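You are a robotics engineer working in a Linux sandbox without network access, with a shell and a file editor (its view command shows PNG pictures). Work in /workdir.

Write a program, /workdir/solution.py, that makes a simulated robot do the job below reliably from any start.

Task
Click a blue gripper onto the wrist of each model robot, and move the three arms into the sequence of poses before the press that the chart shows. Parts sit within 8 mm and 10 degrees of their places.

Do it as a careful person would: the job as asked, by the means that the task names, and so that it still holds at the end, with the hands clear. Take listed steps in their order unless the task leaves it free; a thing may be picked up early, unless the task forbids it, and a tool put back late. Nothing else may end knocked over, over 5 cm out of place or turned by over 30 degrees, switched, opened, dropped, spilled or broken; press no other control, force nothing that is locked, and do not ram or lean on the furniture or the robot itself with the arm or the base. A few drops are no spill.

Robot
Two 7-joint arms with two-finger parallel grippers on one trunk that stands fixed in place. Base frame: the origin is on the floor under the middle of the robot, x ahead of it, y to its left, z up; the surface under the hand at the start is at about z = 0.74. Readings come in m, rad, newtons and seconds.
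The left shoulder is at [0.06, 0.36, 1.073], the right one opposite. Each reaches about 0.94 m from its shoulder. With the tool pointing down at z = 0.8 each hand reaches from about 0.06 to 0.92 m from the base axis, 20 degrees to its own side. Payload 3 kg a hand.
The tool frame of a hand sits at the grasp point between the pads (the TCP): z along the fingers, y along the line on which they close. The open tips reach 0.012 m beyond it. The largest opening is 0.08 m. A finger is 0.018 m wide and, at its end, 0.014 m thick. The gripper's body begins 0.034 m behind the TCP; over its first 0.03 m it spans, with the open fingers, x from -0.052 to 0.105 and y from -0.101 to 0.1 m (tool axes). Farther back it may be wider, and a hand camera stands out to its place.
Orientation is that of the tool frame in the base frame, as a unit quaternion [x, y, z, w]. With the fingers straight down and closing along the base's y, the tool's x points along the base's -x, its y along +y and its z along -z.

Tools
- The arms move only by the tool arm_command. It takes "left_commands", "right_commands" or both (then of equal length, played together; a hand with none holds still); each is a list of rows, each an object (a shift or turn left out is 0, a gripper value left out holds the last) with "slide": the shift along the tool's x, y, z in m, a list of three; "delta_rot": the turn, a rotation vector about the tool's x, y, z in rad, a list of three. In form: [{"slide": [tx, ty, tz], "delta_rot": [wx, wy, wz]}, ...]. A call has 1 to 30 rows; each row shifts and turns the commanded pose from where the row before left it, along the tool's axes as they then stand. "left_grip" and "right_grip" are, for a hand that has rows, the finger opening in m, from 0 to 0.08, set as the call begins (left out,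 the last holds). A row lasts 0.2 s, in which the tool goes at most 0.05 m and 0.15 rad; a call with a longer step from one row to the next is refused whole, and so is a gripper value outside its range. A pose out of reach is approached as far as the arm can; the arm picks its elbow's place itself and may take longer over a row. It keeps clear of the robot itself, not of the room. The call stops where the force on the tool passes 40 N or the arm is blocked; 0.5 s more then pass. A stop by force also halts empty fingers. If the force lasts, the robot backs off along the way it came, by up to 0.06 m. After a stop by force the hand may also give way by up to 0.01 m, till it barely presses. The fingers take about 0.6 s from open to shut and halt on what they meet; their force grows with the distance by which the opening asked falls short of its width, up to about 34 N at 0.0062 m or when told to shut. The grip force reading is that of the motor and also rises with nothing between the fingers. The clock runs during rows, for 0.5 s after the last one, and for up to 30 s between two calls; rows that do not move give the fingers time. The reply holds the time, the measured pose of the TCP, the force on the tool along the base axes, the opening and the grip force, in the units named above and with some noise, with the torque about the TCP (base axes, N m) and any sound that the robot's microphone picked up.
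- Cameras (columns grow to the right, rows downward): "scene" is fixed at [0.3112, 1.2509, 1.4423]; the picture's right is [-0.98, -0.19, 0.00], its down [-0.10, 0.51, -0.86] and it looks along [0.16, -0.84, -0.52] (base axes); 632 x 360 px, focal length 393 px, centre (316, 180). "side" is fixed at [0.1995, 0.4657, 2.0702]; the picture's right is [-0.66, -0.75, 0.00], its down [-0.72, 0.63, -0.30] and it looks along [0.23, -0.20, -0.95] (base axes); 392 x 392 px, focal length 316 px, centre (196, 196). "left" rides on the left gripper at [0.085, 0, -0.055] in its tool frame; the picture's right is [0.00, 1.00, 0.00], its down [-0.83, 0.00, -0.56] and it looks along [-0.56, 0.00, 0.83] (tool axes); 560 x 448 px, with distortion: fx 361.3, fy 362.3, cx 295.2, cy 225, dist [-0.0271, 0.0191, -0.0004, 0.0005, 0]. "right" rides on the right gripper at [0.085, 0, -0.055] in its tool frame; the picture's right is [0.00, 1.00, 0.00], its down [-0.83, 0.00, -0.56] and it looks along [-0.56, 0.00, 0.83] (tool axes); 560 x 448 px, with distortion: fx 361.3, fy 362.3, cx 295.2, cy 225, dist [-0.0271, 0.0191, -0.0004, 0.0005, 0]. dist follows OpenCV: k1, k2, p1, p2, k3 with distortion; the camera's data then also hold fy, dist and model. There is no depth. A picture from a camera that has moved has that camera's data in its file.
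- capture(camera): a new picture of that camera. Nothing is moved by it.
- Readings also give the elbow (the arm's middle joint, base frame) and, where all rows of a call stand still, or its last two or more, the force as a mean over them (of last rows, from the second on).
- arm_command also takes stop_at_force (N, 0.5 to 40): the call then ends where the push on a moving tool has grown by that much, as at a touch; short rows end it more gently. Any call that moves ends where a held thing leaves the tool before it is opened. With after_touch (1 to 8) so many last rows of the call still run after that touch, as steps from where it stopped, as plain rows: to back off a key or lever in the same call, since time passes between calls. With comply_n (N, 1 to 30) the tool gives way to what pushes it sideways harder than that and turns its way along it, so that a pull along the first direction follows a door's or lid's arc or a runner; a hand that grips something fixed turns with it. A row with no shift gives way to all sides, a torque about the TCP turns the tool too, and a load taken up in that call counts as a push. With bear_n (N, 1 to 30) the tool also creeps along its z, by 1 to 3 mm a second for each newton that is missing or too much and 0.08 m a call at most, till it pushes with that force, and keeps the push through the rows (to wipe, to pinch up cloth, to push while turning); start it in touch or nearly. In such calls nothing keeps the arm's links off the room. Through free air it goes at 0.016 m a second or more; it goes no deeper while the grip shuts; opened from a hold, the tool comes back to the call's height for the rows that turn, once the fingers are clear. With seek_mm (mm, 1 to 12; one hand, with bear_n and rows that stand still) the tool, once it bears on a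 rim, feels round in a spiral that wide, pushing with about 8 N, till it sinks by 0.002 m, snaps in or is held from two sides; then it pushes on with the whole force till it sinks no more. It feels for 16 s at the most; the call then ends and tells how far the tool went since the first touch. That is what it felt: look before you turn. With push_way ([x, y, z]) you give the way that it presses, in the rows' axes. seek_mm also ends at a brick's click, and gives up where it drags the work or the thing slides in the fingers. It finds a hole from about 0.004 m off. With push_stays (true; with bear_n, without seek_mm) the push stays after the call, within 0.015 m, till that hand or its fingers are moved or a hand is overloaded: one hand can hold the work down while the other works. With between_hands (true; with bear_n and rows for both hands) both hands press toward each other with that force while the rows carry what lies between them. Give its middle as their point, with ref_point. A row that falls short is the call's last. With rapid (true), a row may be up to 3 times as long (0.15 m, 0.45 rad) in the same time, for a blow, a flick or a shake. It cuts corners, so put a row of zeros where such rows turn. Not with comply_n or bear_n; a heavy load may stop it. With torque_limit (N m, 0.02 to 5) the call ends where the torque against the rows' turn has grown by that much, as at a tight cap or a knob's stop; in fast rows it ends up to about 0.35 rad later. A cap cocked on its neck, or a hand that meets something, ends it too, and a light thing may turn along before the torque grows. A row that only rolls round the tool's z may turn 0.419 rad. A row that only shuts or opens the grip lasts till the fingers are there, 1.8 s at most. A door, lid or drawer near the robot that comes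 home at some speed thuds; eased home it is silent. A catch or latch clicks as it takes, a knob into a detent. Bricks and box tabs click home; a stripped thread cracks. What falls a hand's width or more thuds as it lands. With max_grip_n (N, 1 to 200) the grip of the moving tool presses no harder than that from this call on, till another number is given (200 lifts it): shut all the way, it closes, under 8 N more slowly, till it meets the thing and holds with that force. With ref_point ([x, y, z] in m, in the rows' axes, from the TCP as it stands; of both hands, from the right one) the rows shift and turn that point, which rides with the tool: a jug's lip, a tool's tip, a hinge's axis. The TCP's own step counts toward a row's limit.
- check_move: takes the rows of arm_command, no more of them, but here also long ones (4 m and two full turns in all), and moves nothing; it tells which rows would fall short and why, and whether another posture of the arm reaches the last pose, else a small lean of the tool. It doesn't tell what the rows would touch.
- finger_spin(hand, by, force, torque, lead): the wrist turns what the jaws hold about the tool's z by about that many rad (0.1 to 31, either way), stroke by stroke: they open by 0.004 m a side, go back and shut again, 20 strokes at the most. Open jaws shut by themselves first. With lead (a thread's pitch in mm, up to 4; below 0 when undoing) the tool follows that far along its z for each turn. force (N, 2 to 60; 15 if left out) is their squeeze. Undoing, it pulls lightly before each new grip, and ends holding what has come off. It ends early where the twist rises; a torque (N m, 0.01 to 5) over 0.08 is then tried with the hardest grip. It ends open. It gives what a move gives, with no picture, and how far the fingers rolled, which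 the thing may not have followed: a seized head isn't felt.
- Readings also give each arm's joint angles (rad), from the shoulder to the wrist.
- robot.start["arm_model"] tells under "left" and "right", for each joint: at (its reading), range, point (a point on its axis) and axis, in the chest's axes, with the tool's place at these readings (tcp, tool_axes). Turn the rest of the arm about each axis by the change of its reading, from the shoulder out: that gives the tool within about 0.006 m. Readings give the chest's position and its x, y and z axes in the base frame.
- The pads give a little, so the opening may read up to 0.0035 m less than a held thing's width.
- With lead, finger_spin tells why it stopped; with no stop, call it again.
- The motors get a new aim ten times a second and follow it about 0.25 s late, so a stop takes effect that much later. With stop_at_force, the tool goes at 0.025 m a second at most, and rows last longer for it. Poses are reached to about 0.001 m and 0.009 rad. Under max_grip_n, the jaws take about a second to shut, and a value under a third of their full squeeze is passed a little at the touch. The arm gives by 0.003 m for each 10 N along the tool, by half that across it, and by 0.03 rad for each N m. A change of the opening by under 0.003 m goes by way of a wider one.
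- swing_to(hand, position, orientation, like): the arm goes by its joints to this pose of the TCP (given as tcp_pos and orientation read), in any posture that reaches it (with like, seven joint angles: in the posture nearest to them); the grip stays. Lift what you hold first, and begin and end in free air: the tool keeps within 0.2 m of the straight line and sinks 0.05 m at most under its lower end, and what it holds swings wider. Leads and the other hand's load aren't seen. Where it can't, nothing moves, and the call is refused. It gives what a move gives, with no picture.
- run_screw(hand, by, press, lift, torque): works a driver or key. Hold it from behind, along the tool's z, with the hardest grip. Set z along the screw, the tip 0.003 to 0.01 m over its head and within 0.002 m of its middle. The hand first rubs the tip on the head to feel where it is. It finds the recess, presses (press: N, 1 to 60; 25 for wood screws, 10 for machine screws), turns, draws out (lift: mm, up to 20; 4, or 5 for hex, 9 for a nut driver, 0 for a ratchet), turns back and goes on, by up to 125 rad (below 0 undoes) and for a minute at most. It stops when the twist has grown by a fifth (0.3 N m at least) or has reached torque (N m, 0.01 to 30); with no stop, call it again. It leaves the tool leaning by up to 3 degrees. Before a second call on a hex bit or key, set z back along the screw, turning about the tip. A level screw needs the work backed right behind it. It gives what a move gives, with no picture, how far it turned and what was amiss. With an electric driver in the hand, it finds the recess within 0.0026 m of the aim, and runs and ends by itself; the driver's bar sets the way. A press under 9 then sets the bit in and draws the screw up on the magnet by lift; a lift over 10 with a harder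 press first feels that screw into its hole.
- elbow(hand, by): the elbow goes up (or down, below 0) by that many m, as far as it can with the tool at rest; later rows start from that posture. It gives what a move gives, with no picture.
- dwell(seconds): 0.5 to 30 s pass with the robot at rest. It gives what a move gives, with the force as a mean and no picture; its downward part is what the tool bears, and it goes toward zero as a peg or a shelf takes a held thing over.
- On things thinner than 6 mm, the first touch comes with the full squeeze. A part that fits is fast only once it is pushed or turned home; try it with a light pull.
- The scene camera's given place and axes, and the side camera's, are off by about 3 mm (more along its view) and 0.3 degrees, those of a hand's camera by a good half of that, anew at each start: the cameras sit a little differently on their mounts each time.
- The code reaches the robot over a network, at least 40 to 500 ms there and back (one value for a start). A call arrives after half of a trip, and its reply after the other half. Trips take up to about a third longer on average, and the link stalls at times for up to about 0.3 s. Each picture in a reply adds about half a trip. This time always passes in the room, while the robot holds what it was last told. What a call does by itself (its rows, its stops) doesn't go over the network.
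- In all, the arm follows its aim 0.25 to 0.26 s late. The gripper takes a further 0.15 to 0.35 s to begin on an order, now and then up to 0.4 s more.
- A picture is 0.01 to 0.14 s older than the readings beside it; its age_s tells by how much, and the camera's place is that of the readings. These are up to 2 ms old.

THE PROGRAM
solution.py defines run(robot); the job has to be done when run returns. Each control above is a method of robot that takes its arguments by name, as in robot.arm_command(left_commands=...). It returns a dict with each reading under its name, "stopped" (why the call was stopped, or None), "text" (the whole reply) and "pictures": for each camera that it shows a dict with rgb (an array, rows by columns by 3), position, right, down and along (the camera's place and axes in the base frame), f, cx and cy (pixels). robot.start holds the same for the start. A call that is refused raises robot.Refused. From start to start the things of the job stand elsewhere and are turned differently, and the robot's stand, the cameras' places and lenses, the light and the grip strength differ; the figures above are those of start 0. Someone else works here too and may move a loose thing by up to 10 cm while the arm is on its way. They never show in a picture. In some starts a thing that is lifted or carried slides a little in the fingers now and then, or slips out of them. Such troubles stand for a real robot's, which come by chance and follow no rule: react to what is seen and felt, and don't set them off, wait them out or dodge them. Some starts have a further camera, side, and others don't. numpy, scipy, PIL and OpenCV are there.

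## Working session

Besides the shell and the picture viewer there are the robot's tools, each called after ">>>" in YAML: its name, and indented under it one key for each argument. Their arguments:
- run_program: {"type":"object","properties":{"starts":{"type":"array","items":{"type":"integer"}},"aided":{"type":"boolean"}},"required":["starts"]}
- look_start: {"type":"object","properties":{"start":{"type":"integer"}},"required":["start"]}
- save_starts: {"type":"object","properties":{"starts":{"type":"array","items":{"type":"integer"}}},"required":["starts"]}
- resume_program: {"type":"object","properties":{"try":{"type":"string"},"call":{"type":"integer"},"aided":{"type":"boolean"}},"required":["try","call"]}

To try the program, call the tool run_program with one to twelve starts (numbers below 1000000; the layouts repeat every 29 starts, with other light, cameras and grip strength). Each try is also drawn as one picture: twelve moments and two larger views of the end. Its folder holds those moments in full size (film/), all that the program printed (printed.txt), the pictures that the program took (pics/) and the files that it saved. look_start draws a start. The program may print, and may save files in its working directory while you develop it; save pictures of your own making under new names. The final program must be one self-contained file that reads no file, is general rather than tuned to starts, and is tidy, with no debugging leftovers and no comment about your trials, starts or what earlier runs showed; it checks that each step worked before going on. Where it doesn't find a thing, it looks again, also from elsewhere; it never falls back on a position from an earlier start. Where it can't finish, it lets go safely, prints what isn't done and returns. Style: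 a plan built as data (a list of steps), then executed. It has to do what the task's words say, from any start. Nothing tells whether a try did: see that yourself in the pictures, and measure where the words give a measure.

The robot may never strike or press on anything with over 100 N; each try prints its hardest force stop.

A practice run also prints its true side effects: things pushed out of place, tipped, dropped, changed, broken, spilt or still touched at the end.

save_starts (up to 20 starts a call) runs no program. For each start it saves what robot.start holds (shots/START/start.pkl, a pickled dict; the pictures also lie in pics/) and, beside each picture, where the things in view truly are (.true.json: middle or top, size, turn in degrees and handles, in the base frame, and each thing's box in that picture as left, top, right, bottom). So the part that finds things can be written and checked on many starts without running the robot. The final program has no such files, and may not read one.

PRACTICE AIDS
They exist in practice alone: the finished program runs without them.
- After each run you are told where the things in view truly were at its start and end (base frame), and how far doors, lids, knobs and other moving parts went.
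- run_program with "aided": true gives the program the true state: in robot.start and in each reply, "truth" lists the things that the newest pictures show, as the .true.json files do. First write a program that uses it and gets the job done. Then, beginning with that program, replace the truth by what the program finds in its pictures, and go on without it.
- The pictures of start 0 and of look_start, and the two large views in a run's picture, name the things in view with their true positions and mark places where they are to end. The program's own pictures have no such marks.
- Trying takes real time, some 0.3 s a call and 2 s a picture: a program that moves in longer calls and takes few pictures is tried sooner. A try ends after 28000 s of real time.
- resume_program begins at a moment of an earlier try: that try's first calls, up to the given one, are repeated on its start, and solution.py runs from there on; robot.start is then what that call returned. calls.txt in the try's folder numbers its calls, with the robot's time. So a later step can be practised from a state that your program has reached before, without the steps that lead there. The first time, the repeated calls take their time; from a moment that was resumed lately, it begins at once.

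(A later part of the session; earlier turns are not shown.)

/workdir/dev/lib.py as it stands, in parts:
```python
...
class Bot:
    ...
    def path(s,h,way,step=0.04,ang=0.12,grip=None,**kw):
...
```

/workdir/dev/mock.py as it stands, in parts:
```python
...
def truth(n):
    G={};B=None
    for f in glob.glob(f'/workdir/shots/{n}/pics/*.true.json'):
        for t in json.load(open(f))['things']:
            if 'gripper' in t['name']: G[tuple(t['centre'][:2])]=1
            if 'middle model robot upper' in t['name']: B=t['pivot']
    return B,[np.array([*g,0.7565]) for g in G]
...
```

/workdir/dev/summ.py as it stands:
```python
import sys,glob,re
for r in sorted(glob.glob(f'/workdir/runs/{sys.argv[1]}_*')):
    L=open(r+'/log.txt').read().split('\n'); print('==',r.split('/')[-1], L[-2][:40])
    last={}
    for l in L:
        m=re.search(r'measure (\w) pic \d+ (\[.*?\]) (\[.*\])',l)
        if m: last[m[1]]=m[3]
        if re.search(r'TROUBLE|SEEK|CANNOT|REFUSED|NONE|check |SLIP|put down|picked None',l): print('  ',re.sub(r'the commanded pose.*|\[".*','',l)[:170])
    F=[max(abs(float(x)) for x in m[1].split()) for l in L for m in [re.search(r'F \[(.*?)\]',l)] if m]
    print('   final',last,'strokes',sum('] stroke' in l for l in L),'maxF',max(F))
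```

>>> run_program:
  starts: [2,5,7,9,10,12,13,14,15,27]
  aided: true

```text
start 2: the program ran to its end; ended at 939 s after 448 calls; force stops 0; side effects: none; picture: runs/023_start2/film.png
truly, at the start (base frame, m): blue model gripper middle [0.346, -0.09, 0.753], turned -17.0 degrees; blue model gripper middle [0.375, -0.275, 0.753], turned 128.0 degrees; blue model gripper middle [0.478, -0.158, 0.753], turned 11.0 degrees; middle model robot wrist middle [0.52, 0.165, 0.932], turned to -90.0 degrees (shut -90.0, open 90.0); middle model robot forearm middle [0.445, 0.165, 0.923], turned to 135.0 degrees (shut 45.0, open 135.0); right model robot wrist middle [0.52, -0.035, 0.932], turned to -90.0 degrees (shut -90.0, open 90.0); middle model robot upper arm middle [0.471, 0.165, 0.867], turned to -45.0 degrees (shut -45.0, open 45.0); left model robot wrist middle [0.52, 0.365, 0.932], turned to -90.0 degrees (shut -90.0, open 90.0); right model robot forearm middle [0.445, -0.035, 0.923], turned to 135.0 degrees (shut 45.0, open 135.0); left model robot forearm middle [0.445, 0.365, 0.923], turned to 135.0 degrees (shut 45.0, open 135.0); right model robot upper arm middle [0.471, -0.035, 0.867], turned to -45.0 degrees (shut -45.0, open 45.0); middle model robot turret middle [0.497, 0.165, 0.8], turned to -0.0 degrees (shut -90.0, open 90.0); left model robot upper arm middle [0.471, 0.365, 0.867], turned to -45.0 degrees (shut -45.0, open 45.0); right model robot turret middle [0.497, -0.035, 0.8], turned to -0.0 degrees (shut -90.0, open 90.0); left model robot turret middle [0.497, 0.365, 0.8], turned to -0.0 degrees (shut -90.0, open 90.0)
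truly, at the end (base frame, m): blue model gripper middle [0.5, 0.45, 0.78], turned -73.0 degrees; blue model gripper middle [0.5, 0.002, 1.024], turned 34.0 degrees; blue model gripper middle [0.605, 0.166, 0.92], turned -157.0 degrees; left model robot forearm middle [0.5, 0.45, 0.893], turned to 135.0 degrees (shut 45.0, open 135.0); left model robot upper arm middle [0.5, 0.394, 0.867], turned to 45.0 degrees (shut -45.0, open 45.0); left model robot wrist middle [0.5, 0.45, 0.809], turned to 0.0 degrees (shut -90.0, open 90.0); brown sample box left lid wing middle [0.396, -0.539, 0.741], turned to 0.0 degrees (shut 90.0, open 0.0)
truly, parts that move: middle model robot wrist turns from -90 (shut) to 90 (open) degrees: -90 at the start, -90 to 90 on the way, 90 at the end; middle model robot forearm turns from 45 (shut) to 135 (open) degrees: 135 at the start, 45.5 to 135 on the way, 90.3 at the end; right model robot wrist turns from -90 (shut) to 90 (open) degrees: -90 at the start, -90 to -89.7 on the way, -89.9 at the end; middle model robot upper arm turns from -45 (shut) to 45 (open) degrees: -45 at the start, -45 to -0.1 on the way, -0.1 at the end; left model robot wrist turns from -90 (shut) to 90 (open) degrees: -90 at the start, -90 to 0.9 on the way, 0 at the end; right model robot forearm turns from 45 (shut) to 135 (open) degrees: 135 at the start, 89.7 to 135 on the way, 89.9 at the end; left model robot forearm turns from 45 (shut) to 135 (open) degrees: 135 at the start, 134.6 to 135 on the way, 135 at the end; right model robot upper arm turns from -45 (shut) to 45 (open) degrees: -45 at the start, -45 to -44.7 on the way, -44.8 at the end
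All three models carry a blue gripper and stand as the chart shows.

start 5: the program ran to its end; ended at 843 s after 409 calls; force stops 0; side effects: none; picture: runs/023_start5/film.png
truly, at the start (base frame, m): blue model gripper middle [0.443, -0.206, 0.753], turned 58.0 degrees; blue model gripper middle [0.762, -0.146, 0.753], turned -98.0 degrees; blue model gripper middle [0.576, -0.145, 0.753], turned 93.0 degrees; middle model robot wrist middle [0.57, 0.215, 0.932], turned to -90.0 degrees (shut -90.0, open 90.0); middle model robot forearm middle [0.495, 0.215, 0.923], turned to 135.0 degrees (shut 45.0, open 135.0); right model robot wrist middle [0.57, 0.015, 0.932], turned to -90.0 degrees (shut -90.0, open 90.0); right model robot forearm middle [0.495, 0.015, 0.923], turned to 135.0 degrees (shut 45.0, open 135.0); middle model robot upper arm middle [0.521, 0.215, 0.867], turned to -45.0 degrees (shut -45.0, open 45.0); right model robot upper arm middle [0.521, 0.015, 0.867], turned to -45.0 degrees (shut -45.0, open 45.0); left model robot wrist middle [0.57, 0.415, 0.932], turned to -90.0 degrees (shut -90.0, open 90.0); middle model robot turret middle [0.547, 0.215, 0.8], turned to -0.0 degrees (shut -90.0, open 90.0); left model robot forearm middle [0.495, 0.415, 0.923], turned to 135.0 degrees (shut 45.0, open 135.0); right model robot turret middle [0.547, 0.015, 0.8], turned to -0.0 degrees (shut -90.0, open 90.0); left model robot upper arm middle [0.521, 0.415, 0.867], turned to -45.0 degrees (shut -45.0, open 45.0); brown sample box lid flap middle [0.54, -0.393, 0.741], turned to 0.0 degrees (shut 90.0, open 0.0); brown sample box lid middle [0.54, -0.492, 0.741], turned to 0.0 degrees (shut 90.0, open 0.0)
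truly, at the end (base frame, m): blue model gripper middle [0.55, 0.052, 1.024], turned -24.0 degrees; blue model gripper middle [0.654, 0.215, 0.92], turned -76.0 degrees; blue model gripper middle [0.55, 0.5, 0.78], turned 175.0 degrees; left model robot forearm middle [0.55, 0.5, 0.893], turned to 135.0 degrees (shut 45.0, open 135.0); left model robot upper arm middle [0.55, 0.444, 0.867], turned to 45.0 degrees (shut -45.0, open 45.0); left model robot wrist middle [0.55, 0.5, 0.809], turned to 0.0 degrees (shut -90.0, open 90.0); brown sample box left lid wing middle [0.446, -0.489, 0.741], turned to 0.0 degrees (shut 90.0, open 0.0)
truly, parts that move: middle model robot wrist turns from -90 (shut) to 90 (open) degrees: -90 at the start, -90 to 90 on the way, 90 at the end; middle model robot forearm turns from 45 (shut) to 135 (open) degrees: 135 at the start, 45.3 to 135 on the way, 90.3 at the end; right model robot wrist turns from -90 (shut) to 90 (open) degrees: -90 at the start, -90 to -89.5 on the way, -90 at the end; right model robot forearm turns from 45 (shut) to 135 (open) degrees: 135 at the start, 90.2 to 135 on the way, 90.2 at the end; middle model robot upper arm turns from -45 (shut) to 45 (open) degrees: -45 at the start, -45 to -0.4 on the way, -0.4 at the end; right model robot upper arm turns from -45 (shut) to 45 (open) degrees: -45 at the start, -45 to -44.7 on the way, -45 at the end; left model robot wrist turns from -90 (shut) to 90 (open) degrees: -90 at the start, -90 to 0.6 on the way, 0 at the end; middle model robot turret turns from -90 (shut) to 90 (open) degrees: -0 at the start, -1.3 to 0.3 on the way, 0.2 at the end
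All three models carry a blue gripper and stand as the chart shows.

start 7: the program ran to its end; ended at 856 s after 425 calls; force stops 0; side effects: none; picture: runs/023_start7/film.png
truly, at the start (base frame, m): blue model gripper middle [0.434, -0.163, 0.753], turned -28.0 degrees; blue model gripper middle [0.61, -0.259, 0.753], turned 165.0 degrees; blue model gripper middle [0.355, -0.163, 0.753], turned -51.0 degrees; middle model robot wrist middle [0.52, 0.215, 0.932], turned to -90.0 degrees (shut -90.0, open 90.0); middle model robot forearm middle [0.445, 0.215, 0.923], turned to 135.0 degrees (shut 45.0, open 135.0); right model robot wrist middle [0.52, 0.015, 0.932], turned to -90.0 degrees (shut -90.0, open 90.0); middle model robot upper arm middle [0.471, 0.215, 0.867], turned to -45.0 degrees (shut -45.0, open 45.0); left model robot wrist middle [0.52, 0.415, 0.932], turned to -90.0 degrees (shut -90.0, open 90.0); right model robot forearm middle [0.445, 0.015, 0.923], turned to 135.0 degrees (shut 45.0, open 135.0); left model robot forearm middle [0.445, 0.415, 0.923], turned to 135.0 degrees (shut 45.0, open 135.0); right model robot upper arm middle [0.471, 0.015, 0.867], turned to -45.0 degrees (shut -45.0, open 45.0); middle model robot turret middle [0.497, 0.215, 0.8], turned to -0.0 degrees (shut -90.0, open 90.0); brown sample box lid flap middle [0.49, -0.393, 0.741], turned to 0.0 degrees (shut 90.0, open 0.0); left model robot upper arm middle [0.471, 0.415, 0.867], turned to -45.0 degrees (shut -45.0, open 45.0); brown sample box lid middle [0.49, -0.492, 0.741], turned to 0.0 degrees (shut 90.0, open 0.0); right model robot turret middle [0.497, 0.015, 0.8], turned to -0.0 degrees (shut -90.0, open 90.0)
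truly, at the end (base frame, m): blue model gripper middle [0.5, 0.5, 0.78], turned -61.0 degrees; blue model gripper middle [0.5, 0.052, 1.024], turned 73.0 degrees; blue model gripper middle [0.604, 0.216, 0.92], turned -171.0 degrees; left model robot forearm middle [0.5, 0.5, 0.893], turned to 135.0 degrees (shut 45.0, open 135.0); left model robot upper arm middle [0.5, 0.444, 0.867], turned to 45.0 degrees (shut -45.0, open 45.0); left model robot wrist middle [0.5, 0.5, 0.809], turned to 0.0 degrees (shut -90.0, open 90.0); brown sample box left lid wing middle [0.396, -0.489, 0.741], turned to 0.0 degrees (shut 90.0, open 0.0); brown sample box left back ear middle [0.386, -0.597, 0.741], turned to 0.0 degrees (shut 90.0, open 0.0)
truly, parts that move: middle model robot wrist turns from -90 (shut) to 90 (open) degrees: -90 at the start, -90 to 90 on the way, 90 at the end; middle model robot forearm turns from 45 (shut) to 135 (open) degrees: 135 at the start, 45.2 to 135 on the way, 90.4 at the end; right model robot wrist turns from -90 (shut) to 90 (open) degrees: -90 at the start, -90 to -89.6 on the way, -89.9 at the end; middle model robot upper arm turns from -45 (shut) to 45 (open) degrees: -45 at the start, -45 to -0.4 on the way, -0.4 at the end; left model robot wrist turns from -90 (shut) to 90 (open) degrees: -90 at the start, -90 to 0.4 on the way, 0 at the end; right model robot forearm turns from 45 (shut) to 135 (open) degrees: 135 at the start, 90.2 to 135 on the way, 90.2 at the end; left model robot forearm turns from 45 (shut) to 135 (open) degrees: 135 at the start, 134.9 to 135 on the way, 135 at the end; right model robot upper arm turns from -45 (shut) to 45 (open) degrees: -45 at the start, -45 to -44.5 on the way, -45 at the end
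Gripper for C: the gripper is no longer where it was seen.
All three models carry a blue gripper and stand as the chart shows.

start 9: the program ran to its end; ended at 946 s after 439 calls; force stops 0; side effects: none; picture: runs/023_start9/film.png
truly, at the start (base frame, m): blue model gripper middle [0.404, -0.197, 0.753], turned 72.0 degrees; blue model gripper middle [0.693, -0.183, 0.753], turned -30.0 degrees; blue model gripper middle [0.587, -0.231, 0.753], turned -48.0 degrees; middle model robot wrist middle [0.57, 0.165, 0.932], turned to -90.0 degrees (shut -90.0, open 90.0); right model robot wrist middle [0.57, -0.035, 0.932], turned to -90.0 degrees (shut -90.0, open 90.0); middle model robot forearm middle [0.495, 0.165, 0.923], turned to 135.0 degrees (shut 45.0, open 135.0); right model robot forearm middle [0.495, -0.035, 0.923], turned to 135.0 degrees (shut 45.0, open 135.0); middle model robot upper arm middle [0.521, 0.165, 0.867], turned to -45.0 degrees (shut -45.0, open 45.0); right model robot upper arm middle [0.521, -0.035, 0.867], turned to -45.0 degrees (shut -45.0, open 45.0); left model robot wrist middle [0.57, 0.365, 0.932], turned to -90.0 degrees (shut -90.0, open 90.0); left model robot forearm middle [0.495, 0.365, 0.923], turned to 135.0 degrees (shut 45.0, open 135.0); middle model robot turret middle [0.547, 0.165, 0.8], turned to -0.0 degrees (shut -90.0, open 90.0); right model robot turret middle [0.547, -0.035, 0.8], turned to -0.0 degrees (shut -90.0, open 90.0)
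truly, at the end (base frame, m): blue model gripper middle [0.55, 0.45, 0.78], turned -153.0 degrees; blue model gripper middle [0.655, 0.166, 0.919], turned -150.0 degrees; blue model gripper middle [0.55, 0.003, 1.024], turned -146.0 degrees; left model robot forearm middle [0.55, 0.45, 0.893], turned to 135.0 degrees (shut 45.0, open 135.0); left model robot upper arm middle [0.55, 0.394, 0.867], turned to 45.0 degrees (shut -45.0, open 45.0)
truly, parts that move: middle model robot wrist turns from -90 (shut) to 90 (open) degrees: -90 at the start, -90 to 90 on the way, 90 at the end; right model robot wrist turns from -90 (shut) to 90 (open) degrees: -90 at the start, -90 to -89.6 on the way, -89.9 at the end; middle model robot forearm turns from 45 (shut) to 135 (open) degrees: 135 at the start, 45 to 135 on the way, 90.3 at the end; right model robot forearm turns from 45 (shut) to 135 (open) degrees: 135 at the start, 89.9 to 135 on the way, 89.9 at the end; middle model robot upper arm turns from -45 (shut) to 45 (open) degrees: -45 at the start, -45 to 0.2 on the way, 0.2 at the end; right model robot upper arm turns from -45 (shut) to 45 (open) degrees: -45 at the start, -45 to -44.8 on the way, -45 at the end; left model robot wrist turns from -90 (shut) to 90 (open) degrees: -90 at the start, -90 to 0.3 on the way, 0 at the end; left model robot forearm turns from 45 (shut) to 135 (open) degrees: 135 at the start, 134.9 to 135 on the way, 135 at the end
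Gripper for A: the left hand did not arrive (stopped in row 7 (left hand): the held thing left the tool; the commanded pose is now the measured one).
All three models carry a blue gripper and stand as the chart shows.

start 10: the program ran to its end; ended at 834 s after 424 calls; force stops 0; side effects: none; picture: runs/023_start10/film.png
truly, at the start (base frame, m): blue model gripper middle [0.403, -0.19, 0.753], turned -78.0 degrees; blue model gripper middle [0.562, -0.163, 0.753], turned -4.0 degrees; blue model gripper middle [0.418, -0.081, 0.753], turned -173.0 degrees; middle model robot wrist middle [0.57, 0.165, 0.932], turned to -90.0 degrees (shut -90.0, open 90.0); middle model robot forearm middle [0.495, 0.165, 0.923], turned to 135.0 degrees (shut 45.0, open 135.0); left model robot wrist middle [0.57, 0.365, 0.932], turned to -90.0 degrees (shut -90.0, open 90.0); left model robot forearm middle [0.495, 0.365, 0.923], turned to 135.0 degrees (shut 45.0, open 135.0); middle model robot upper arm middle [0.521, 0.165, 0.867], turned to -45.0 degrees (shut -45.0, open 45.0); right model robot wrist middle [0.57, -0.035, 0.932], turned to -90.0 degrees (shut -90.0, open 90.0); left model robot upper arm middle [0.521, 0.365, 0.867], turned to -45.0 degrees (shut -45.0, open 45.0); right model robot forearm middle [0.495, -0.035, 0.923], turned to 135.0 degrees (shut 45.0, open 135.0); middle model robot turret middle [0.547, 0.165, 0.8], turned to -0.0 degrees (shut -90.0, open 90.0); right model robot upper arm middle [0.521, -0.035, 0.867], turned to -45.0 degrees (shut -45.0, open 45.0); left model robot turret middle [0.547, 0.365, 0.8], turned to -0.0 degrees (shut -90.0, open 90.0); right model robot turret middle [0.547, -0.035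, 0.8], turned to -0.0 degrees (shut -90.0, open 90.0)
truly, at the end (base frame, m): blue model gripper middle [0.55, 0.45, 0.78], turned -12.0 degrees; blue model gripper middle [0.655, 0.165, 0.919], turned -176.0 degrees; blue model gripper middle [0.55, 0.002, 1.024], turned 100.0 degrees; left model robot forearm middle [0.55, 0.45, 0.893], turned to 135.0 degrees (shut 45.0, open 135.0); left model robot upper arm middle [0.55, 0.394, 0.867], turned to 45.0 degrees (shut -45.0, open 45.0)
truly, parts that move: middle model robot wrist turns from -90 (shut) to 90 (open) degrees: -90 at the start, -90 to 90 on the way, 90 at the end; middle model robot forearm turns from 45 (shut) to 135 (open) degrees: 135 at the start, 45.2 to 135 on the way, 90.3 at the end; left model robot wrist turns from -90 (shut) to 90 (open) degrees: -90 at the start, -90 to 0.3 on the way, 0.1 at the end; left model robot forearm turns from 45 (shut) to 135 (open) degrees: 135 at the start, 135 to 135 on the way, 135 at the end; middle model robot upper arm turns from -45 (shut) to 45 (open) degrees: -45 at the start, -45 to 0.1 on the way, 0.1 at the end; right model robot wrist turns from -90 (shut) to 90 (open) degrees: -90 at the start, -90 to -89.2 on the way, -90 at the end; left model robot upper arm turns from -45 (shut) to 45 (open) degrees: -45 at the start, -45 to 45 on the way, 45 at the end; right model robot forearm turns from 45 (shut) to 135 (open) degrees: 135 at the start, 90.2 to 135 on the way, 90.2 at the end
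All three models carry a blue gripper and stand as the chart shows.

start 12: the program ran to its end; ended at 812 s after 476 calls; force stops 0; side effects: none; picture: runs/023_start12/film.png
truly, at the start (base frame, m): blue model gripper middle [0.613, 0.0, 0.753], turned 170.0 degrees; blue model gripper middle [0.457, -0.015, 0.753], turned 90.0 degrees; blue model gripper middle [0.342, -0.056, 0.753], turned -159.0 degrees; middle model robot wrist middle [0.47, 0.315, 0.932], turned to -90.0 degrees (shut -90.0, open 90.0); right model robot wrist middle [0.47, 0.115, 0.932], turned to -90.0 degrees (shut -90.0, open 90.0); middle model robot forearm middle [0.395, 0.315, 0.923], turned to 135.0 degrees (shut 45.0, open 135.0); right model robot forearm middle [0.395, 0.115, 0.923], turned to 135.0 degrees (shut 45.0, open 135.0); left model robot wrist middle [0.47, 0.515, 0.932], turned to -90.0 degrees (shut -90.0, open 90.0); middle model robot upper arm middle [0.421, 0.315, 0.867], turned to -45.0 degrees (shut -45.0, open 45.0); right model robot upper arm middle [0.421, 0.115, 0.867], turned to -45.0 degrees (shut -45.0, open 45.0); left model robot forearm middle [0.395, 0.515, 0.923], turned to 135.0 degrees (shut 45.0, open 135.0); left model robot upper arm middle [0.421, 0.515, 0.867], turned to -45.0 degrees (shut -45.0, open 45.0); right model robot turret middle [0.447, 0.115, 0.8], turned to -0.0 degrees (shut -90.0, open 90.0); middle model robot turret middle [0.447, 0.315, 0.8], turned to -0.0 degrees (shut -90.0, open 90.0)
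truly, at the end (base frame, m): blue model gripper middle [0.451, 0.6, 0.78], turned 102.0 degrees; blue model gripper middle [0.555, 0.315, 0.918], turned 137.0 degrees; blue model gripper middle [0.45, 0.153, 1.024], turned 117.0 degrees; left model robot forearm middle [0.451, 0.6, 0.893], turned to 135.0 degrees (shut 45.0, open 135.0); left model robot upper arm middle [0.45, 0.544, 0.867], turned to 44.8 degrees (shut -45.0, open 45.0); left model robot wrist middle [0.451, 0.6, 0.809], turned to 0.1 degrees (shut -90.0, open 90.0); middle model robot forearm middle [0.481, 0.315, 0.958], turned to 90.4 degrees (shut 45.0, open 135.0); left model robot turret middle [0.45, 0.512, 0.8], turned to 89.6 degrees (shut -90.0, open 90.0); middle model robot wrist middle [0.556, 0.315, 0.947], turned to 90.0 degrees (shut -90.0, open 90.0); brown sample box left back ear middle [0.336, -0.497, 0.741], turned to 0.0 degrees (shut 90.0, open 0.0); middle model robot upper arm middle [0.45, 0.315, 0.878], turned to 0.4 degrees (shut -45.0, open 45.0)
truly, parts that move: middle model robot wrist turns from -90 (shut) to 90 (open) degrees: -90 at the start, -90 to 90 on the way, 90 at the end; right model robot wrist turns from -90 (shut) to 90 (open) degrees: -90 at the start, -90 to -88.9 on the way, -90 at the end; middle model robot forearm turns from 45 (shut) to 135 (open) degrees: 135 at the start, 45.4 to 135 on the way, 90.4 at the end; right model robot forearm turns from 45 (shut) to 135 (open) degrees: 135 at the start, 89.8 to 135 on the way, 89.8 at the end; left model robot wrist turns from -90 (shut) to 90 (open) degrees: -90 at the start, -90 to 0.5 on the way, 0.1 at the end; middle model robot upper arm turns from -45 (shut) to 45 (open) degrees: -45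 at the start, -45 to 0.4 on the way, 0.4 at the end; right model robot upper arm turns from -45 (shut) to 45 (open) degrees: -45 at the start, -45 to -44.5 on the way, -45 at the end; left model robot forearm turns from 45 (shut) to 135 (open) degrees: 135 at the start, 135 to 135 on the way, 135 at the end
Gripper for B: the gripper is no longer where it was seen.
All three models carry a blue gripper and stand as the chart shows.

start 13: the program ran to its end; ended at 846 s after 410 calls; force stops 0; side effects: none; picture: runs/023_start13/film.png
truly, at the start (base frame, m): blue model gripper middle [0.406, -0.283, 0.753], turned -34.0 degrees; blue model gripper middle [0.731, -0.244, 0.753], turned 95.0 degrees; blue model gripper middle [0.533, -0.181, 0.753], turned -81.0 degrees; middle model robot wrist middle [0.57, 0.165, 0.932], turned to -90.0 degrees (shut -90.0, open 90.0); middle model robot forearm middle [0.495, 0.165, 0.923], turned to 135.0 degrees (shut 45.0, open 135.0); right model robot wrist middle [0.57, -0.035, 0.932], turned to -90.0 degrees (shut -90.0, open 90.0); right model robot forearm middle [0.495, -0.035, 0.923], turned to 135.0 degrees (shut 45.0, open 135.0); middle model robot upper arm middle [0.521, 0.165, 0.867], turned to -45.0 degrees (shut -45.0, open 45.0); right model robot upper arm middle [0.521, -0.035, 0.867], turned to -45.0 degrees (shut -45.0, open 45.0); left model robot wrist middle [0.57, 0.365, 0.932], turned to -90.0 degrees (shut -90.0, open 90.0); left model robot forearm middle [0.495, 0.365, 0.923], turned to 135.0 degrees (shut 45.0, open 135.0); middle model robot turret middle [0.547, 0.165, 0.8], turned to -0.0 degrees (shut -90.0, open 90.0); right model robot turret middle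 [0.547, -0.035, 0.8], turned to -0.0 degrees (shut -90.0, open 90.0); left model robot upper arm middle [0.521, 0.365, 0.867], turned to -45.0 degrees (shut -45.0, open 45.0); brown sample box lid flap middle [0.54, -0.443, 0.741], turned to 0.0 degrees (shut 90.0, open 0.0); left model robot turret middle [0.547, 0.365, 0.8], turned to -0.0 degrees (shut -90.0, open 90.0)
truly, at the end (base frame, m): blue model gripper middle [0.55, 0.003, 1.024], turned -137.0 degrees; blue model gripper middle [0.654, 0.164, 0.92], turned 82.0 degrees; blue model gripper middle [0.55, 0.45, 0.78], turned -6.0 degrees; left model robot forearm middle [0.55, 0.45, 0.893], turned to 135.0 degrees (shut 45.0, open 135.0); left model robot upper arm middle [0.55, 0.394, 0.867], turned to 44.9 degrees (shut -45.0, open 45.0)
truly, parts that move: middle model robot wrist turns from -90 (shut) to 90 (open) degrees: -90 at the start, -90 to 90 on the way, 90 at the end; middle model robot forearm turns from 45 (shut) to 135 (open) degrees: 135 at the start, 45.2 to 135 on the way, 90.5 at the end; right model robot wrist turns from -90 (shut) to 90 (open) degrees: -90 at the start, -90 to -90 on the way, -90 at the end; right model robot forearm turns from 45 (shut) to 135 (open) degrees: 135 at the start, 89.6 to 135 on the way, 89.9 at the end; middle model robot upper arm turns from -45 (shut) to 45 (open) degrees: -45 at the start, -45 to -0.4 on the way, -0.4 at the end; right model robot upper arm turns from -45 (shut) to 45 (open) degrees: -45 at the start, -45 to -44.9 on the way, -45 at the end; left model robot wrist turns from -90 (shut) to 90 (open) degrees: -90 at the start, -90 to 0.9 on the way, 0.1 at the end; left model robot forearm turns from 45 (shut) to 135 (open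) degrees: 135 at the start, 135 to 135 on the way, 135 at the end
All three models carry a blue gripper and stand as the chart shows.

start 14: the program ran to its end; ended at 915 s after 448 calls; force stops 0; side effects: none; picture: runs/023_start14/film.png
truly, at the start (base frame, m): blue model gripper middle [0.349, -0.192, 0.753], turned -141.0 degrees; blue model gripper middle [0.323, -0.11, 0.753], turned 35.0 degrees; blue model gripper middle [0.314, -0.291, 0.753], turned 29.0 degrees; middle model robot wrist middle [0.47, 0.165, 0.932], turned to -90.0 degrees (shut -90.0, open 90.0); right model robot wrist middle [0.47, -0.035, 0.932], turned to -90.0 degrees (shut -90.0, open 90.0); middle model robot forearm middle [0.395, 0.165, 0.923], turned to 135.0 degrees (shut 45.0, open 135.0); middle model robot upper arm middle [0.421, 0.165, 0.867], turned to -45.0 degrees (shut -45.0, open 45.0); left model robot wrist middle [0.47, 0.365, 0.932], turned to -90.0 degrees (shut -90.0, open 90.0); right model robot forearm middle [0.395, -0.035, 0.923], turned to 135.0 degrees (shut 45.0, open 135.0); right model robot upper arm middle [0.421, -0.035, 0.867], turned to -45.0 degrees (shut -45.0, open 45.0); left model robot forearm middle [0.395, 0.365, 0.923], turned to 135.0 degrees (shut 45.0, open 135.0); middle model robot turret middle [0.447, 0.165, 0.8], turned to -0.0 degrees (shut -90.0, open 90.0); left model robot upper arm middle [0.421, 0.365, 0.867], turned to -45.0 degrees (shut -45.0, open 45.0); right model robot turret middle [0.447, -0.035, 0.8], turned to -0.0 degrees (shut -90.0, open 90.0)
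truly, at the end (base frame, m): blue model gripper middle [0.45, 0.45, 0.78], turned 51.0 degrees; blue model gripper middle [0.554, 0.165, 0.919], turned -179.0 degrees; blue model gripper middle [0.45, 0.002, 1.024], turned -56.0 degrees; left model robot forearm middle [0.45, 0.45, 0.893], turned to 135.0 degrees (shut 45.0, open 135.0); left model robot upper arm middle [0.45, 0.393, 0.867], turned to 44.7 degrees (shut -45.0, open 45.0); left model robot wrist middle [0.45, 0.45, 0.809], turned to 0.0 degrees (shut -90.0, open 90.0); brown sample box left lid wing middle [0.346, -0.539, 0.741], turned to 0.0 degrees (shut 90.0, open 0.0); brown sample box lid middle [0.44, -0.542, 0.741], turned to 0.0 degrees (shut 90.0, open 0.0); brown sample box lid flap middle [0.44, -0.443, 0.741], turned to 0.0 degrees (shut 90.0, open 0.0)
truly, parts that move: middle model robot wrist turns from -90 (shut) to 90 (open) degrees: -90 at the start, -90 to 90 on the way, 90 at the end; right model robot wrist turns from -90 (shut) to 90 (open) degrees: -90 at the start, -90 to -89.6 on the way, -90 at the end; middle model robot forearm turns from 45 (shut) to 135 (open) degrees: 135 at the start, 45 to 135 on the way, 90.4 at the end; middle model robot upper arm turns from -45 (shut) to 45 (open) degrees: -45 at the start, -45 to -0.2 on the way, -0.2 at the end; left model robot wrist turns from -90 (shut) to 90 (open) degrees: -90 at the start, -90 to 0.3 on the way, 0 at the end; right model robot forearm turns from 45 (shut) to 135 (open) degrees: 135 at the start, 90.4 to 135 on the way, 90.4 at the end; right model robot upper arm turns from -45 (shut) to 45 (open) degrees: -45 at the start, -45 to -44.8 on the way, -45 at the end; left model robot forearm turns from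 45 (shut) to 135 (open) degrees: 135 at the start, 134.8 to 135 on the way, 135 at the end
All three models carry a blue gripper and stand as the chart shows.

start 15: the program ran to its end; ended at 887 s after 428 calls; force stops 0; side effects: none; picture: runs/023_start15/film.png
truly, at the start (base frame, m): blue model gripper middle [0.437, -0.144, 0.753], turned -76.0 degrees; blue model gripper middle [0.608, -0.218, 0.753], turned -44.0 degrees; blue model gripper middle [0.675, -0.076, 0.753], turned 45.0 degrees; middle model robot wrist middle [0.47, 0.215, 0.932], turned to -90.0 degrees (shut -90.0, open 90.0); middle model robot forearm middle [0.395, 0.215, 0.923], turned to 135.0 degrees (shut 45.0, open 135.0); right model robot wrist middle [0.47, 0.015, 0.932], turned to -90.0 degrees (shut -90.0, open 90.0); left model robot wrist middle [0.47, 0.415, 0.932], turned to -90.0 degrees (shut -90.0, open 90.0); middle model robot upper arm middle [0.421, 0.215, 0.867], turned to -45.0 degrees (shut -45.0, open 45.0); right model robot forearm middle [0.395, 0.015, 0.923], turned to 135.0 degrees (shut 45.0, open 135.0); left model robot forearm middle [0.395, 0.415, 0.923], turned to 135.0 degrees (shut 45.0, open 135.0); right model robot upper arm middle [0.421, 0.015, 0.867], turned to -45.0 degrees (shut -45.0, open 45.0); left model robot upper arm middle [0.421, 0.415, 0.867], turned to -45.0 degrees (shut -45.0, open 45.0); middle model robot turret middle [0.447, 0.215, 0.8], turned to -0.0 degrees (shut -90.0, open 90.0)
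truly, at the end (base frame, m): blue model gripper middle [0.554, 0.215, 0.92], turned -133.0 degrees; blue model gripper middle [0.45, 0.053, 1.024], turned -144.0 degrees; blue model gripper middle [0.45, 0.5, 0.78], turned -134.0 degrees; left model robot forearm middle [0.45, 0.5, 0.893], turned to 135.0 degrees (shut 45.0, open 135.0); left model robot upper arm middle [0.45, 0.444, 0.867], turned to 44.8 degrees (shut -45.0, open 45.0); left model robot wrist middle [0.45, 0.5, 0.809], turned to 0.1 degrees (shut -90.0, open 90.0); brown sample box left lid wing middle [0.346, -0.489, 0.741], turned to 0.0 degrees (shut 90.0, open 0.0); left model robot turret middle [0.45, 0.412, 0.8], turned to 89.8 degrees (shut -90.0, open 90.0); brown sample box lid middle [0.44, -0.492, 0.741], turned to 0.0 degrees (shut 90.0, open 0.0)
truly, parts that move: middle model robot wrist turns from -90 (shut) to 90 (open) degrees: -90 at the start, -90 to 90 on the way, 90 at the end; middle model robot forearm turns from 45 (shut) to 135 (open) degrees: 135 at the start, 45 to 135 on the way, 90.4 at the end; right model robot wrist turns from -90 (shut) to 90 (open) degrees: -90 at the start, -90 to -89.5 on the way, -90 at the end; left model robot wrist turns from -90 (shut) to 90 (open) degrees: -90 at the start, -90 to 0.3 on the way, 0.1 at the end; middle model robot upper arm turns from -45 (shut) to 45 (open) degrees: -45 at the start, -45 to -0.4 on the way, -0.4 at the end; right model robot forearm turns from 45 (shut) to 135 (open) degrees: 135 at the start, 89.9 to 135 on the way, 89.9 at the end; left model robot forearm turns from 45 (shut) to 135 (open) degrees: 135 at the start, 135 to 135 on the way, 135 at the end; right model robot upper arm turns from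 -45 (shut) to 45 (open) degrees: -45 at the start, -45 to -44.8 on the way, -45 at the end
All three models carry a blue gripper and stand as the chart shows.

start 27: the program ran to its end; ended at 840 s after 477 calls; force stops 0; side effects: none; picture: runs/023_start27/film.png
truly, at the start (base frame, m): blue model gripper middle [0.357, -0.208, 0.753], turned 39.0 degrees; blue model gripper middle [0.638, -0.075, 0.753], turned -159.0 degrees; blue model gripper middle [0.401, -0.099, 0.753], turned 96.0 degrees; middle model robot wrist middle [0.47, 0.215, 0.932], turned to -90.0 degrees (shut -90.0, open 90.0); middle model robot forearm middle [0.395, 0.215, 0.923], turned to 135.0 degrees (shut 45.0, open 135.0); right model robot wrist middle [0.47, 0.015, 0.932], turned to -90.0 degrees (shut -90.0, open 90.0); right model robot forearm middle [0.395, 0.015, 0.923], turned to 135.0 degrees (shut 45.0, open 135.0); middle model robot upper arm middle [0.421, 0.215, 0.867], turned to -45.0 degrees (shut -45.0, open 45.0); right model robot upper arm middle [0.421, 0.015, 0.867], turned to -45.0 degrees (shut -45.0, open 45.0); left model robot wrist middle [0.47, 0.415, 0.932], turned to -90.0 degrees (shut -90.0, open 90.0); left model robot forearm middle [0.395, 0.415, 0.923], turned to 135.0 degrees (shut 45.0, open 135.0); middle model robot turret middle [0.447, 0.215, 0.8], turned to -0.0 degrees (shut -90.0, open 90.0); right model robot turret middle [0.447, 0.015, 0.8], turned to -0.0 degrees (shut -90.0, open 90.0); left model robot upper arm middle [0.421, 0.415, 0.867], turned to -45.0 degrees (shut -45.0, open 45.0)
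truly, at the end (base frame, m): blue model gripper middle [0.45, 0.053, 1.024], turned -41.0 degrees; blue model gripper middle [0.45, 0.5, 0.78], turned 70.0 degrees; blue model gripper middle [0.554, 0.215, 0.92], turned 130.0 degrees; left model robot forearm middle [0.45, 0.5, 0.893], turned to 135.0 degrees (shut 45.0, open 135.0); left model robot upper arm middle [0.45, 0.444, 0.867], turned to 44.9 degrees (shut -45.0, open 45.0); left model robot wrist middle [0.45, 0.5, 0.809], turned to 0.1 degrees (shut -90.0, open 90.0); brown sample box left lid wing middle [0.346, -0.489, 0.742], turned to 0.0 degrees (shut 90.0, open 0.0); left model robot turret middle [0.45, 0.412, 0.8], turned to 89.7 degrees (shut -90.0, open 90.0); brown sample box lid middle [0.44, -0.492, 0.742], turned to -0.0 degrees (shut 90.0, open 0.0); brown sample box left back ear middle [0.336, -0.597, 0.741], turned to 0.0 degrees (shut 90.0, open 0.0)
truly, parts that move: middle model robot wrist turns from -90 (shut) to 90 (open) degrees: -90 at the start, -90 to 90 on the way, 90 at the end; middle model robot forearm turns from 45 (shut) to 135 (open) degrees: 135 at the start, 45.4 to 135 on the way, 90.3 at the end; right model robot wrist turns from -90 (shut) to 90 (open) degrees: -90 at the start, -90 to -90 on the way, -90 at the end; right model robot forearm turns from 45 (shut) to 135 (open) degrees: 135 at the start, 89.9 to 135 on the way, 89.9 at the end; middle model robot upper arm turns from -45 (shut) to 45 (open) degrees: -45 at the start, -45 to -0.4 on the way, -0.4 at the end; right model robot upper arm turns from -45 (shut) to 45 (open) degrees: -45 at the start, -45 to -44.9 on the way, -45 at the end; left model robot wrist turns from -90 (shut) to 90 (open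) degrees: -90 at the start, -90 to 0.3 on the way, 0.1 at the end; left model robot forearm turns from 45 (shut) to 135 (open) degrees: 135 at the start, 135 to 135 on the way, 135 at the end
Gripper for C: the left hand did not arrive (stopped in row 18 (left hand): the held thing left the tool; the commanded pose is now the measured one).
Gripper for C: the gripper has left the fingers.
All three models carry a blue gripper and stand as the chart shows.
```

```bash
cd /workdir; python3 dev/summ.py 023
```

```text
== 023_start10 [424 t834] end cpu 42
   final {'A': '[90.0, 45.0, 135.0, 0.1]', 'B': '[-0.1, 0.1, 90.3, 90.0]', 'C': '[-89.7, -45.0, 90.2, -90.0]'} strokes 11 maxF 5.7
== 023_start12 [476 t812] end cpu 57
   [81 t120] TROUBLE in look_again the gripper is no longer where it was seen
   [81 t120] TROUBLE in pick the gripper is no longer where it was seen
   [120 t179] SEEK stopped in row 3 (right hand): it sank and bears again, or is held from two sides; 
   [354 t596] check right hand would fall short: row 3, 4, 5, 6, 7, 8 (row 3: the arm would meet the other arm; short by 0.047 m and 0.0 rad; another posture of the arm reac
   [355 t596] check right hand would fall short: row 3, 4, 5, 6, 7, 8 (row 3: the arm would meet the other arm; short by 0.046 m and 0.0 rad; another posture of the arm reac
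   [357 t601] check right hand would fall short: row 3, 4, 5, 6, 7, 8 (row 3: the arm would meet the other arm; short by 0.047 m and 0.0 rad; another posture of the arm reac
   [358 t601] check right hand would fall short: row 3, 4, 5, 6, 7, 8 (row 3: the arm would meet the other arm; short by 0.046 m and 0.0 rad; another posture of the arm reac
   [359 t601] check right hand would fall short: row 2, 3, 4, 5, 6, 7, 8, 9, 10 (row 2: the arm would meet the other arm; short by 0.019 m and 0.017 rad; another posture of 
   [360 t601] check right hand would fall short: row 2, 3, 4, 5, 6, 7, 8, 9, 10 (row 2: the arm would meet the other arm; short by 0.019 m and 0.017 rad; another posture of 
   [361 t601] check right hand would fall short: row 2, 3, 4, 5, 6, 7, 8, 9, 10, 11, 12, 13, 14 (row 2: the arm would meet the other arm; short by 0.046 m and 0.087 rad; ano
   [362 t601] check right hand would fall short: row 2, 3, 4, 5, 6, 7, 8, 9, 10, 11, 12, 13, 14 (row 2: the arm would meet the other arm; short by 0.046 m and 0.087 rad; ano
   final {'A': '[89.6, 44.8, 135.0, 0.1]', 'B': '[-0.1, 0.4, 90.4, 90.0]', 'C': '[-90.0, -45.0, 89.8, -90.0]'} strokes 12 maxF 12.3
== 023_start13 [410 t846] end cpu 42
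   final {'A': '[90.0, 44.9, 135.0, 0.1]', 'B': '[-0.3, -0.4, 90.5, 90.0]', 'C': '[-90.0, -45.0, 89.9, -90.0]'} strokes 11 maxF 3.6
== 023_start14 [448 t915] end cpu 45
   final {'A': '[90.0, 44.7, 135.0, 0.0]', 'B': '[0.2, -0.2, 90.4, 90.0]', 'C': '[-89.8, -45.0, 90.4, -90.0]'} strokes 11 maxF 6.4
== 023_start15 [428 t886] end cpu 47
   [97 t175] held fit NONE pic 19
   final {'A': '[89.8, 44.8, 135.0, 0.1]', 'B': '[0.1, -0.4, 90.4, 90.0]', 'C': '[-89.9, -45.0, 89.9, -90.0]'} strokes 11 maxF 6.4
== 023_start2 [448 t939] end cpu 36
   final {'A': '[89.9, 45.0, 135.0, 0.0]', 'B': '[0.3, -0.1, 90.3, 90.0]', 'C': '[-89.7, -44.8, 89.9, -89.9]'} strokes 11 maxF 7.1
== 023_start27 [477 t840] end cpu 50
   [128 t203]    SLIP ori [0.708, 0.706, -0.001, 0.0] [([0.337, -0.378, 0.756], 58), ([0.471, 0.415, 0.961], 0), ([0.47, 0.215, 0.961], 0)]
   [129 t203] TROUBLE in click_on the left hand did not arrive (stopped in row 18 (left hand): the held thing left the tool; 
   [132 t207] TROUBLE in in_hand the gripper has left the fingers
   [132 t207] TROUBLE in click_on the gripper has left the fingers
   final {'A': '[89.7, 44.9, 135.0, 0.1]', 'B': '[-0.0, -0.4, 90.3, 90.0]', 'C': '[-90.0, -45.0, 89.9, -90.0]'} strokes 11 maxF 6.3
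== 023_start5 [409 t843] end cpu 30
   final {'A': '[90.0, 45.0, 135.0, 0.0]', 'B': '[0.2, -0.4, 90.3, 90.0]', 'C': '[-90.0, -45.0, 90.2, -90.0]'} strokes 11 maxF 6.7
== 023_start7 [425 t856] end cpu 39
   [116 t213] TROUBLE in look_again the gripper is no longer where it was seen
   [116 t213] TROUBLE in pick the gripper is no longer where it was seen
   final {'A': '[90.0, 45.0, 135.0, 0.0]', 'B': '[0.5, -0.4, 90.4, 90.0]', 'C': '[-90.0, -45.0, 90.2, -89.9]'} strokes 11 maxF 10.5
== 023_start9 [439 t946] end cpu 36
   [47 t92]    SLIP ori [-0.382, 0.924, -0.001, -0.003] [([0.432, -0.208, 0.753], 0), ([0.693, -0.183, 0.753], 0), ([0.587, -0.231, 0.753], 0)]
   [48 t92] TROUBLE in pick the left hand did not arrive (stopped in row 7 (left hand): the held thing left the tool; 
   final {'A': '[90.0, 45.0, 135.0, 0.0]', 'B': '[0.3, 0.2, 90.3, 90.0]', 'C': '[-90.0, -45.0, 89.9, -89.9]'} strokes 11 maxF 7.4
```

View /workdir/runs/023_start27/film.png

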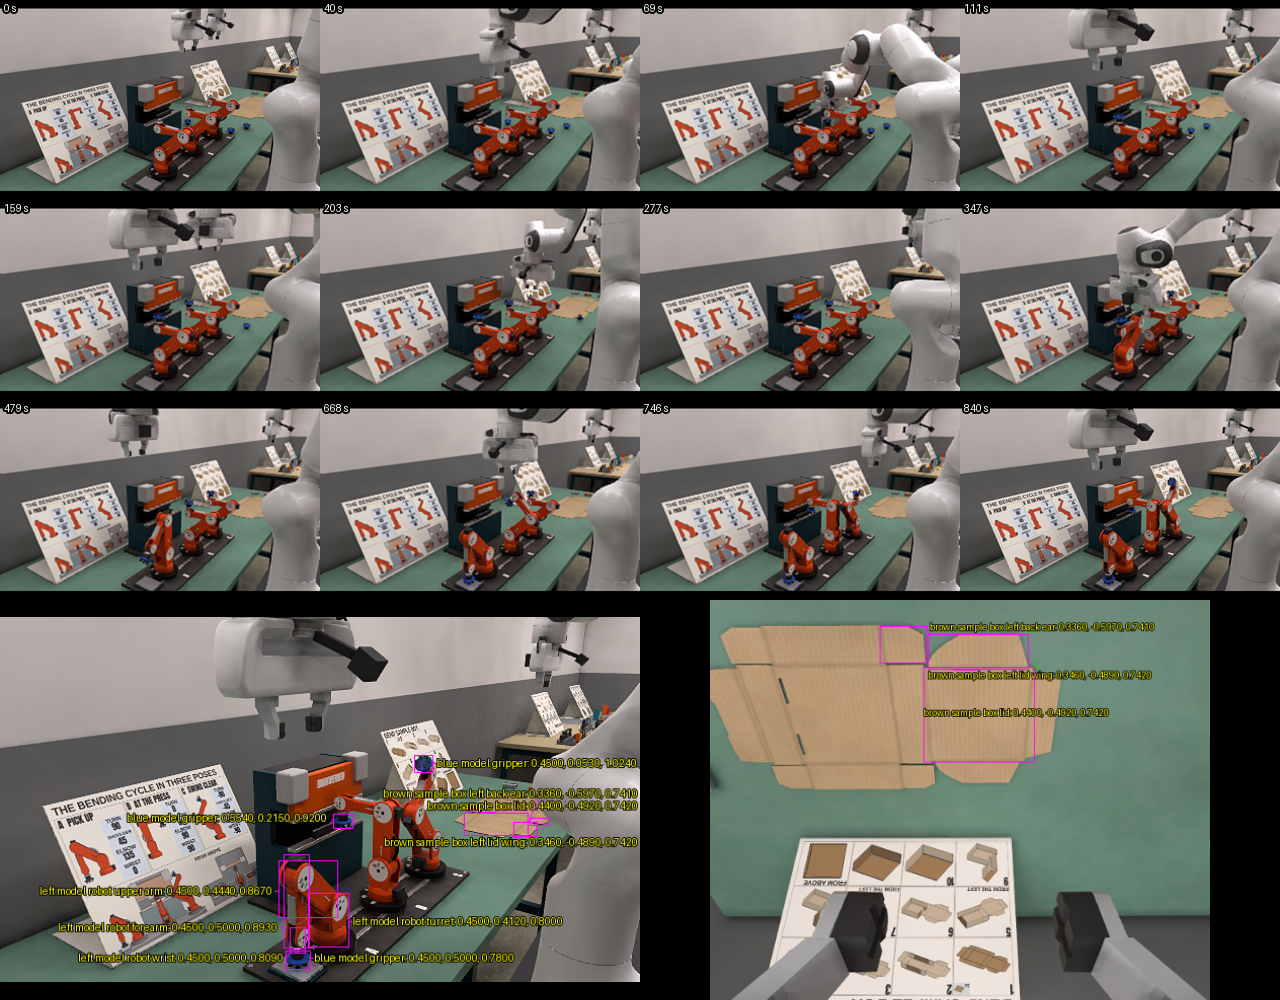

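```bash
cd /workdir; sed -n '/\[3[0-9][0-9] t/p' runs/023_start12/log.txt | cut -c1-200; echo; sed -n '/\[1[2-9][0-9] t/p' runs/023_start27/log.txt | cut -c1-170 | head -30; python3 - <<'E'
import sys; sys.path.insert(0,'dev'); sys.argv=['x']
from mock import truth
print([(n,truth(n)[0][:2]) for n in range(29)])
E
```

```text
[310 t513]    left 1 rows [0.4688 0.3151 1.0264] F [-0.7  0.4  0. ] o 0.0384  
[311 t520]    left 30 rows [0.4238 0.3151 1.0339] F [-1.4  2.8  1.3] o 0.0384  ['heard: click']
[312 t522]    left 9 rows [0.4077 0.3152 1.0284] F [ 0.3 -3.1  1. ] o 0.0384  ['heard: click, click']
[314 t526] stroke B gripper (0, -45, 45, 90) left
[324 t541] measure B pic 43 [ -0.3 -44.8  45.1  90.1] [-0.4, -45.0, 45.4, 90.0]
[337 t562]    left 1 rows [0.3636 0.315  1.0339] F [ 0.   0.8 -0.5] o 0.025  
[338 t566]    left 20 rows [0.4436 0.315  1.0029] F [-1.2 -2.8 -0.2] o 0.025  ['heard: click']
[340 t570] stroke B wrist (0, -45, 90, 90) left
[350 t585] measure B pic 45 [  0.1 -44.4  90.1  89.6] [0.0, -44.7, 90.4, 90.0]
[354 t596] check right hand would fall short: row 3, 4, 5, 6, 7, 8 (row 3: the arm would meet the other arm; short by 0.047 m and 0.0 rad; another posture of the arm reaches the last pose)
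[355 t596] check right hand would fall short: row 3, 4, 5, 6, 7, 8 (row 3: the arm would meet the other arm; short by 0.046 m and 0.0 rad; another posture of the arm reaches the last pose)
[357 t601] check right hand would fall short: row 3, 4, 5, 6, 7, 8 (row 3: the arm would meet the other arm; short by 0.047 m and 0.0 rad; another posture of the arm reaches the last pose)
[358 t601] check right hand would fall short: row 3, 4, 5, 6, 7, 8 (row 3: the arm would meet the other arm; short by 0.046 m and 0.0 rad; another posture of the arm reaches the last pose)
[359 t601] check right hand would fall short: row 2, 3, 4, 5, 6, 7, 8, 9, 10 (row 2: the arm would meet the other arm; short by 0.019 m and 0.017 rad; another posture of the arm reaches the last pose)
[360 t601] check right hand would fall short: row 2, 3, 4, 5, 6, 7, 8, 9, 10 (row 2: the arm would meet the other arm; short by 0.019 m and 0.017 rad; another posture of the arm reaches the last pose)
[361 t601] check right hand would fall short: row 2, 3, 4, 5, 6, 7, 8, 9, 10, 11, 12, 13, 14 (row 2: the arm would meet the other arm; short by 0.046 m and 0.087 rad; another posture of the arm reache
[362 t601] check right hand would fall short: row 2, 3, 4, 5, 6, 7, 8, 9, 10, 11, 12, 13, 14 (row 2: the arm would meet the other arm; short by 0.046 m and 0.087 rad; another posture of the arm reache
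[372 t623]    right 1 rows [0.3649 0.3156 0.9263] F [-0.2 -0.3 -0.4] o 0.0359  
[373 t625]    right 11 rows [0.4021 0.3147 0.9511] F [ 1.9  5.4 -6.2] o 0.0359  
[375 t630] stroke B elbow (0, 0, 90, 90) right
[385 t647] measure B pic 47 [  0.3 -23.6  90.2  90. ] [0.3, -23.5, 90.4, 90.0]
[394 t669]    left 1 rows [0.4019 0.3149 0.9593] F [ 0.7 -1.2  0.2] o 0.0359  
[395 t672]    left 11 rows [0.4552 0.3148 0.9685] F [-1.5  0.5  3.6] o 0.0359  ['heard: click']
[397 t676] stroke B elbow (0, 0, 90, 90) left

[122 t194]    left 1 rows [ 0.3574 -0.208   0.7568] F [-0.1 -0.1 -0.2] o 0.039  
[124 t197] picked left
[126 t198] in hand pic 23 left [0.9 0.  0.7] tilt 0.1 est-true [ 0.4  1.  -0.9] tilt 0
[128 t203]    left 18 rows [0.4708 0.0116 0.995 ] F [-0.2 -0.1  0.5] o 0.0286 stopped in row 18 (left hand): the held thing left the tool; the commanded pose is now the m
[128 t203]    SLIP ori [0.708, 0.706, -0.001, 0.0] [([0.337, -0.378, 0.756], 58), ([0.471, 0.415, 0.961], 0), ([0.47, 0.215, 0.961], 0)]
[129 t203] TROUBLE in click_on the left hand did not arrive (stopped in row 18 (left hand): the held thing left the tool; the commanded pose is now the measured one)
[132 t207] TROUBLE in in_hand the gripper has left the fingers
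[132 t207] TROUBLE in click_on the gripper has left the fingers
[156 t254] see pic 28 tilt 55 head -150 est-true [-0.5 -0.4  0.1] tilt 55
[159 t259] see pic 29 tilt 55 head -150 est-true [-0.6 -0.5  0.1] tilt 55
[166 t270]    left 1 rows [ 0.334  -0.3784  0.7578] F [ 0.1 -0.5 -0.1] o 0.0392  
[167 t272] picked left
[169 t272] in hand pic 30 left [-0.1  0.   0. ] tilt 55.1 est-true [-0.4  0.2 -0.3] tilt 55
[177 t285] in hand pic 31 left [ 0.4  0.  -0.1] tilt 54.9 est-true [ 0.6 -0.5  0.2] tilt 0
[181 t291]    left 11 rows [0.4703 0.015  0.9644] F [ 1.1 -0.7  0. ] o 0.0392 stopped in row 11 (left hand): the force on the tool changed by as much as was asked; the co
[183 t295] clicked C left
[195 t316] measure C pic 33 [  0.  -44.9 134.6 -90.1] [-0.1, -45.0, 135.0, -90.0]
[(0, [0.45, 0.215]), (1, [0.45, 0.465]), (2, [0.5, 0.165]), (3, [0.6, 0.215]), (4, [0.6, 0.115]), (5, [0.55, 0.215]), (6, [0.5, 0.165]), (7, [0.5, 0.215]), (8, [0.55, 0.215]), (9, [0.55, 0.165]), (10, [0.55, 0.165]), (11, [0.6, 0.215]), (12, [0.45, 0.315]), (13, [0.55, 0.165]), (14, [0.45, 0.165]), (15, [0.45, 0.215]), (16, [0.55, 0.215]), (17, [0.55, 0.265]), (18, [0.5, 0.115]), (19, [0.45, 0.165]), (20, [0.5, 0.115]), (21, [0.5, 0.215]), (22, [0.5, 0.265]), (23, [0.55, 0.215]), (24, [0.45, 0.115]), (25, [0.5, 0.315]), (26, [0.45, 0.265]), (27, [0.45, 0.215]), (28, [0.45, 0.115])]
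```

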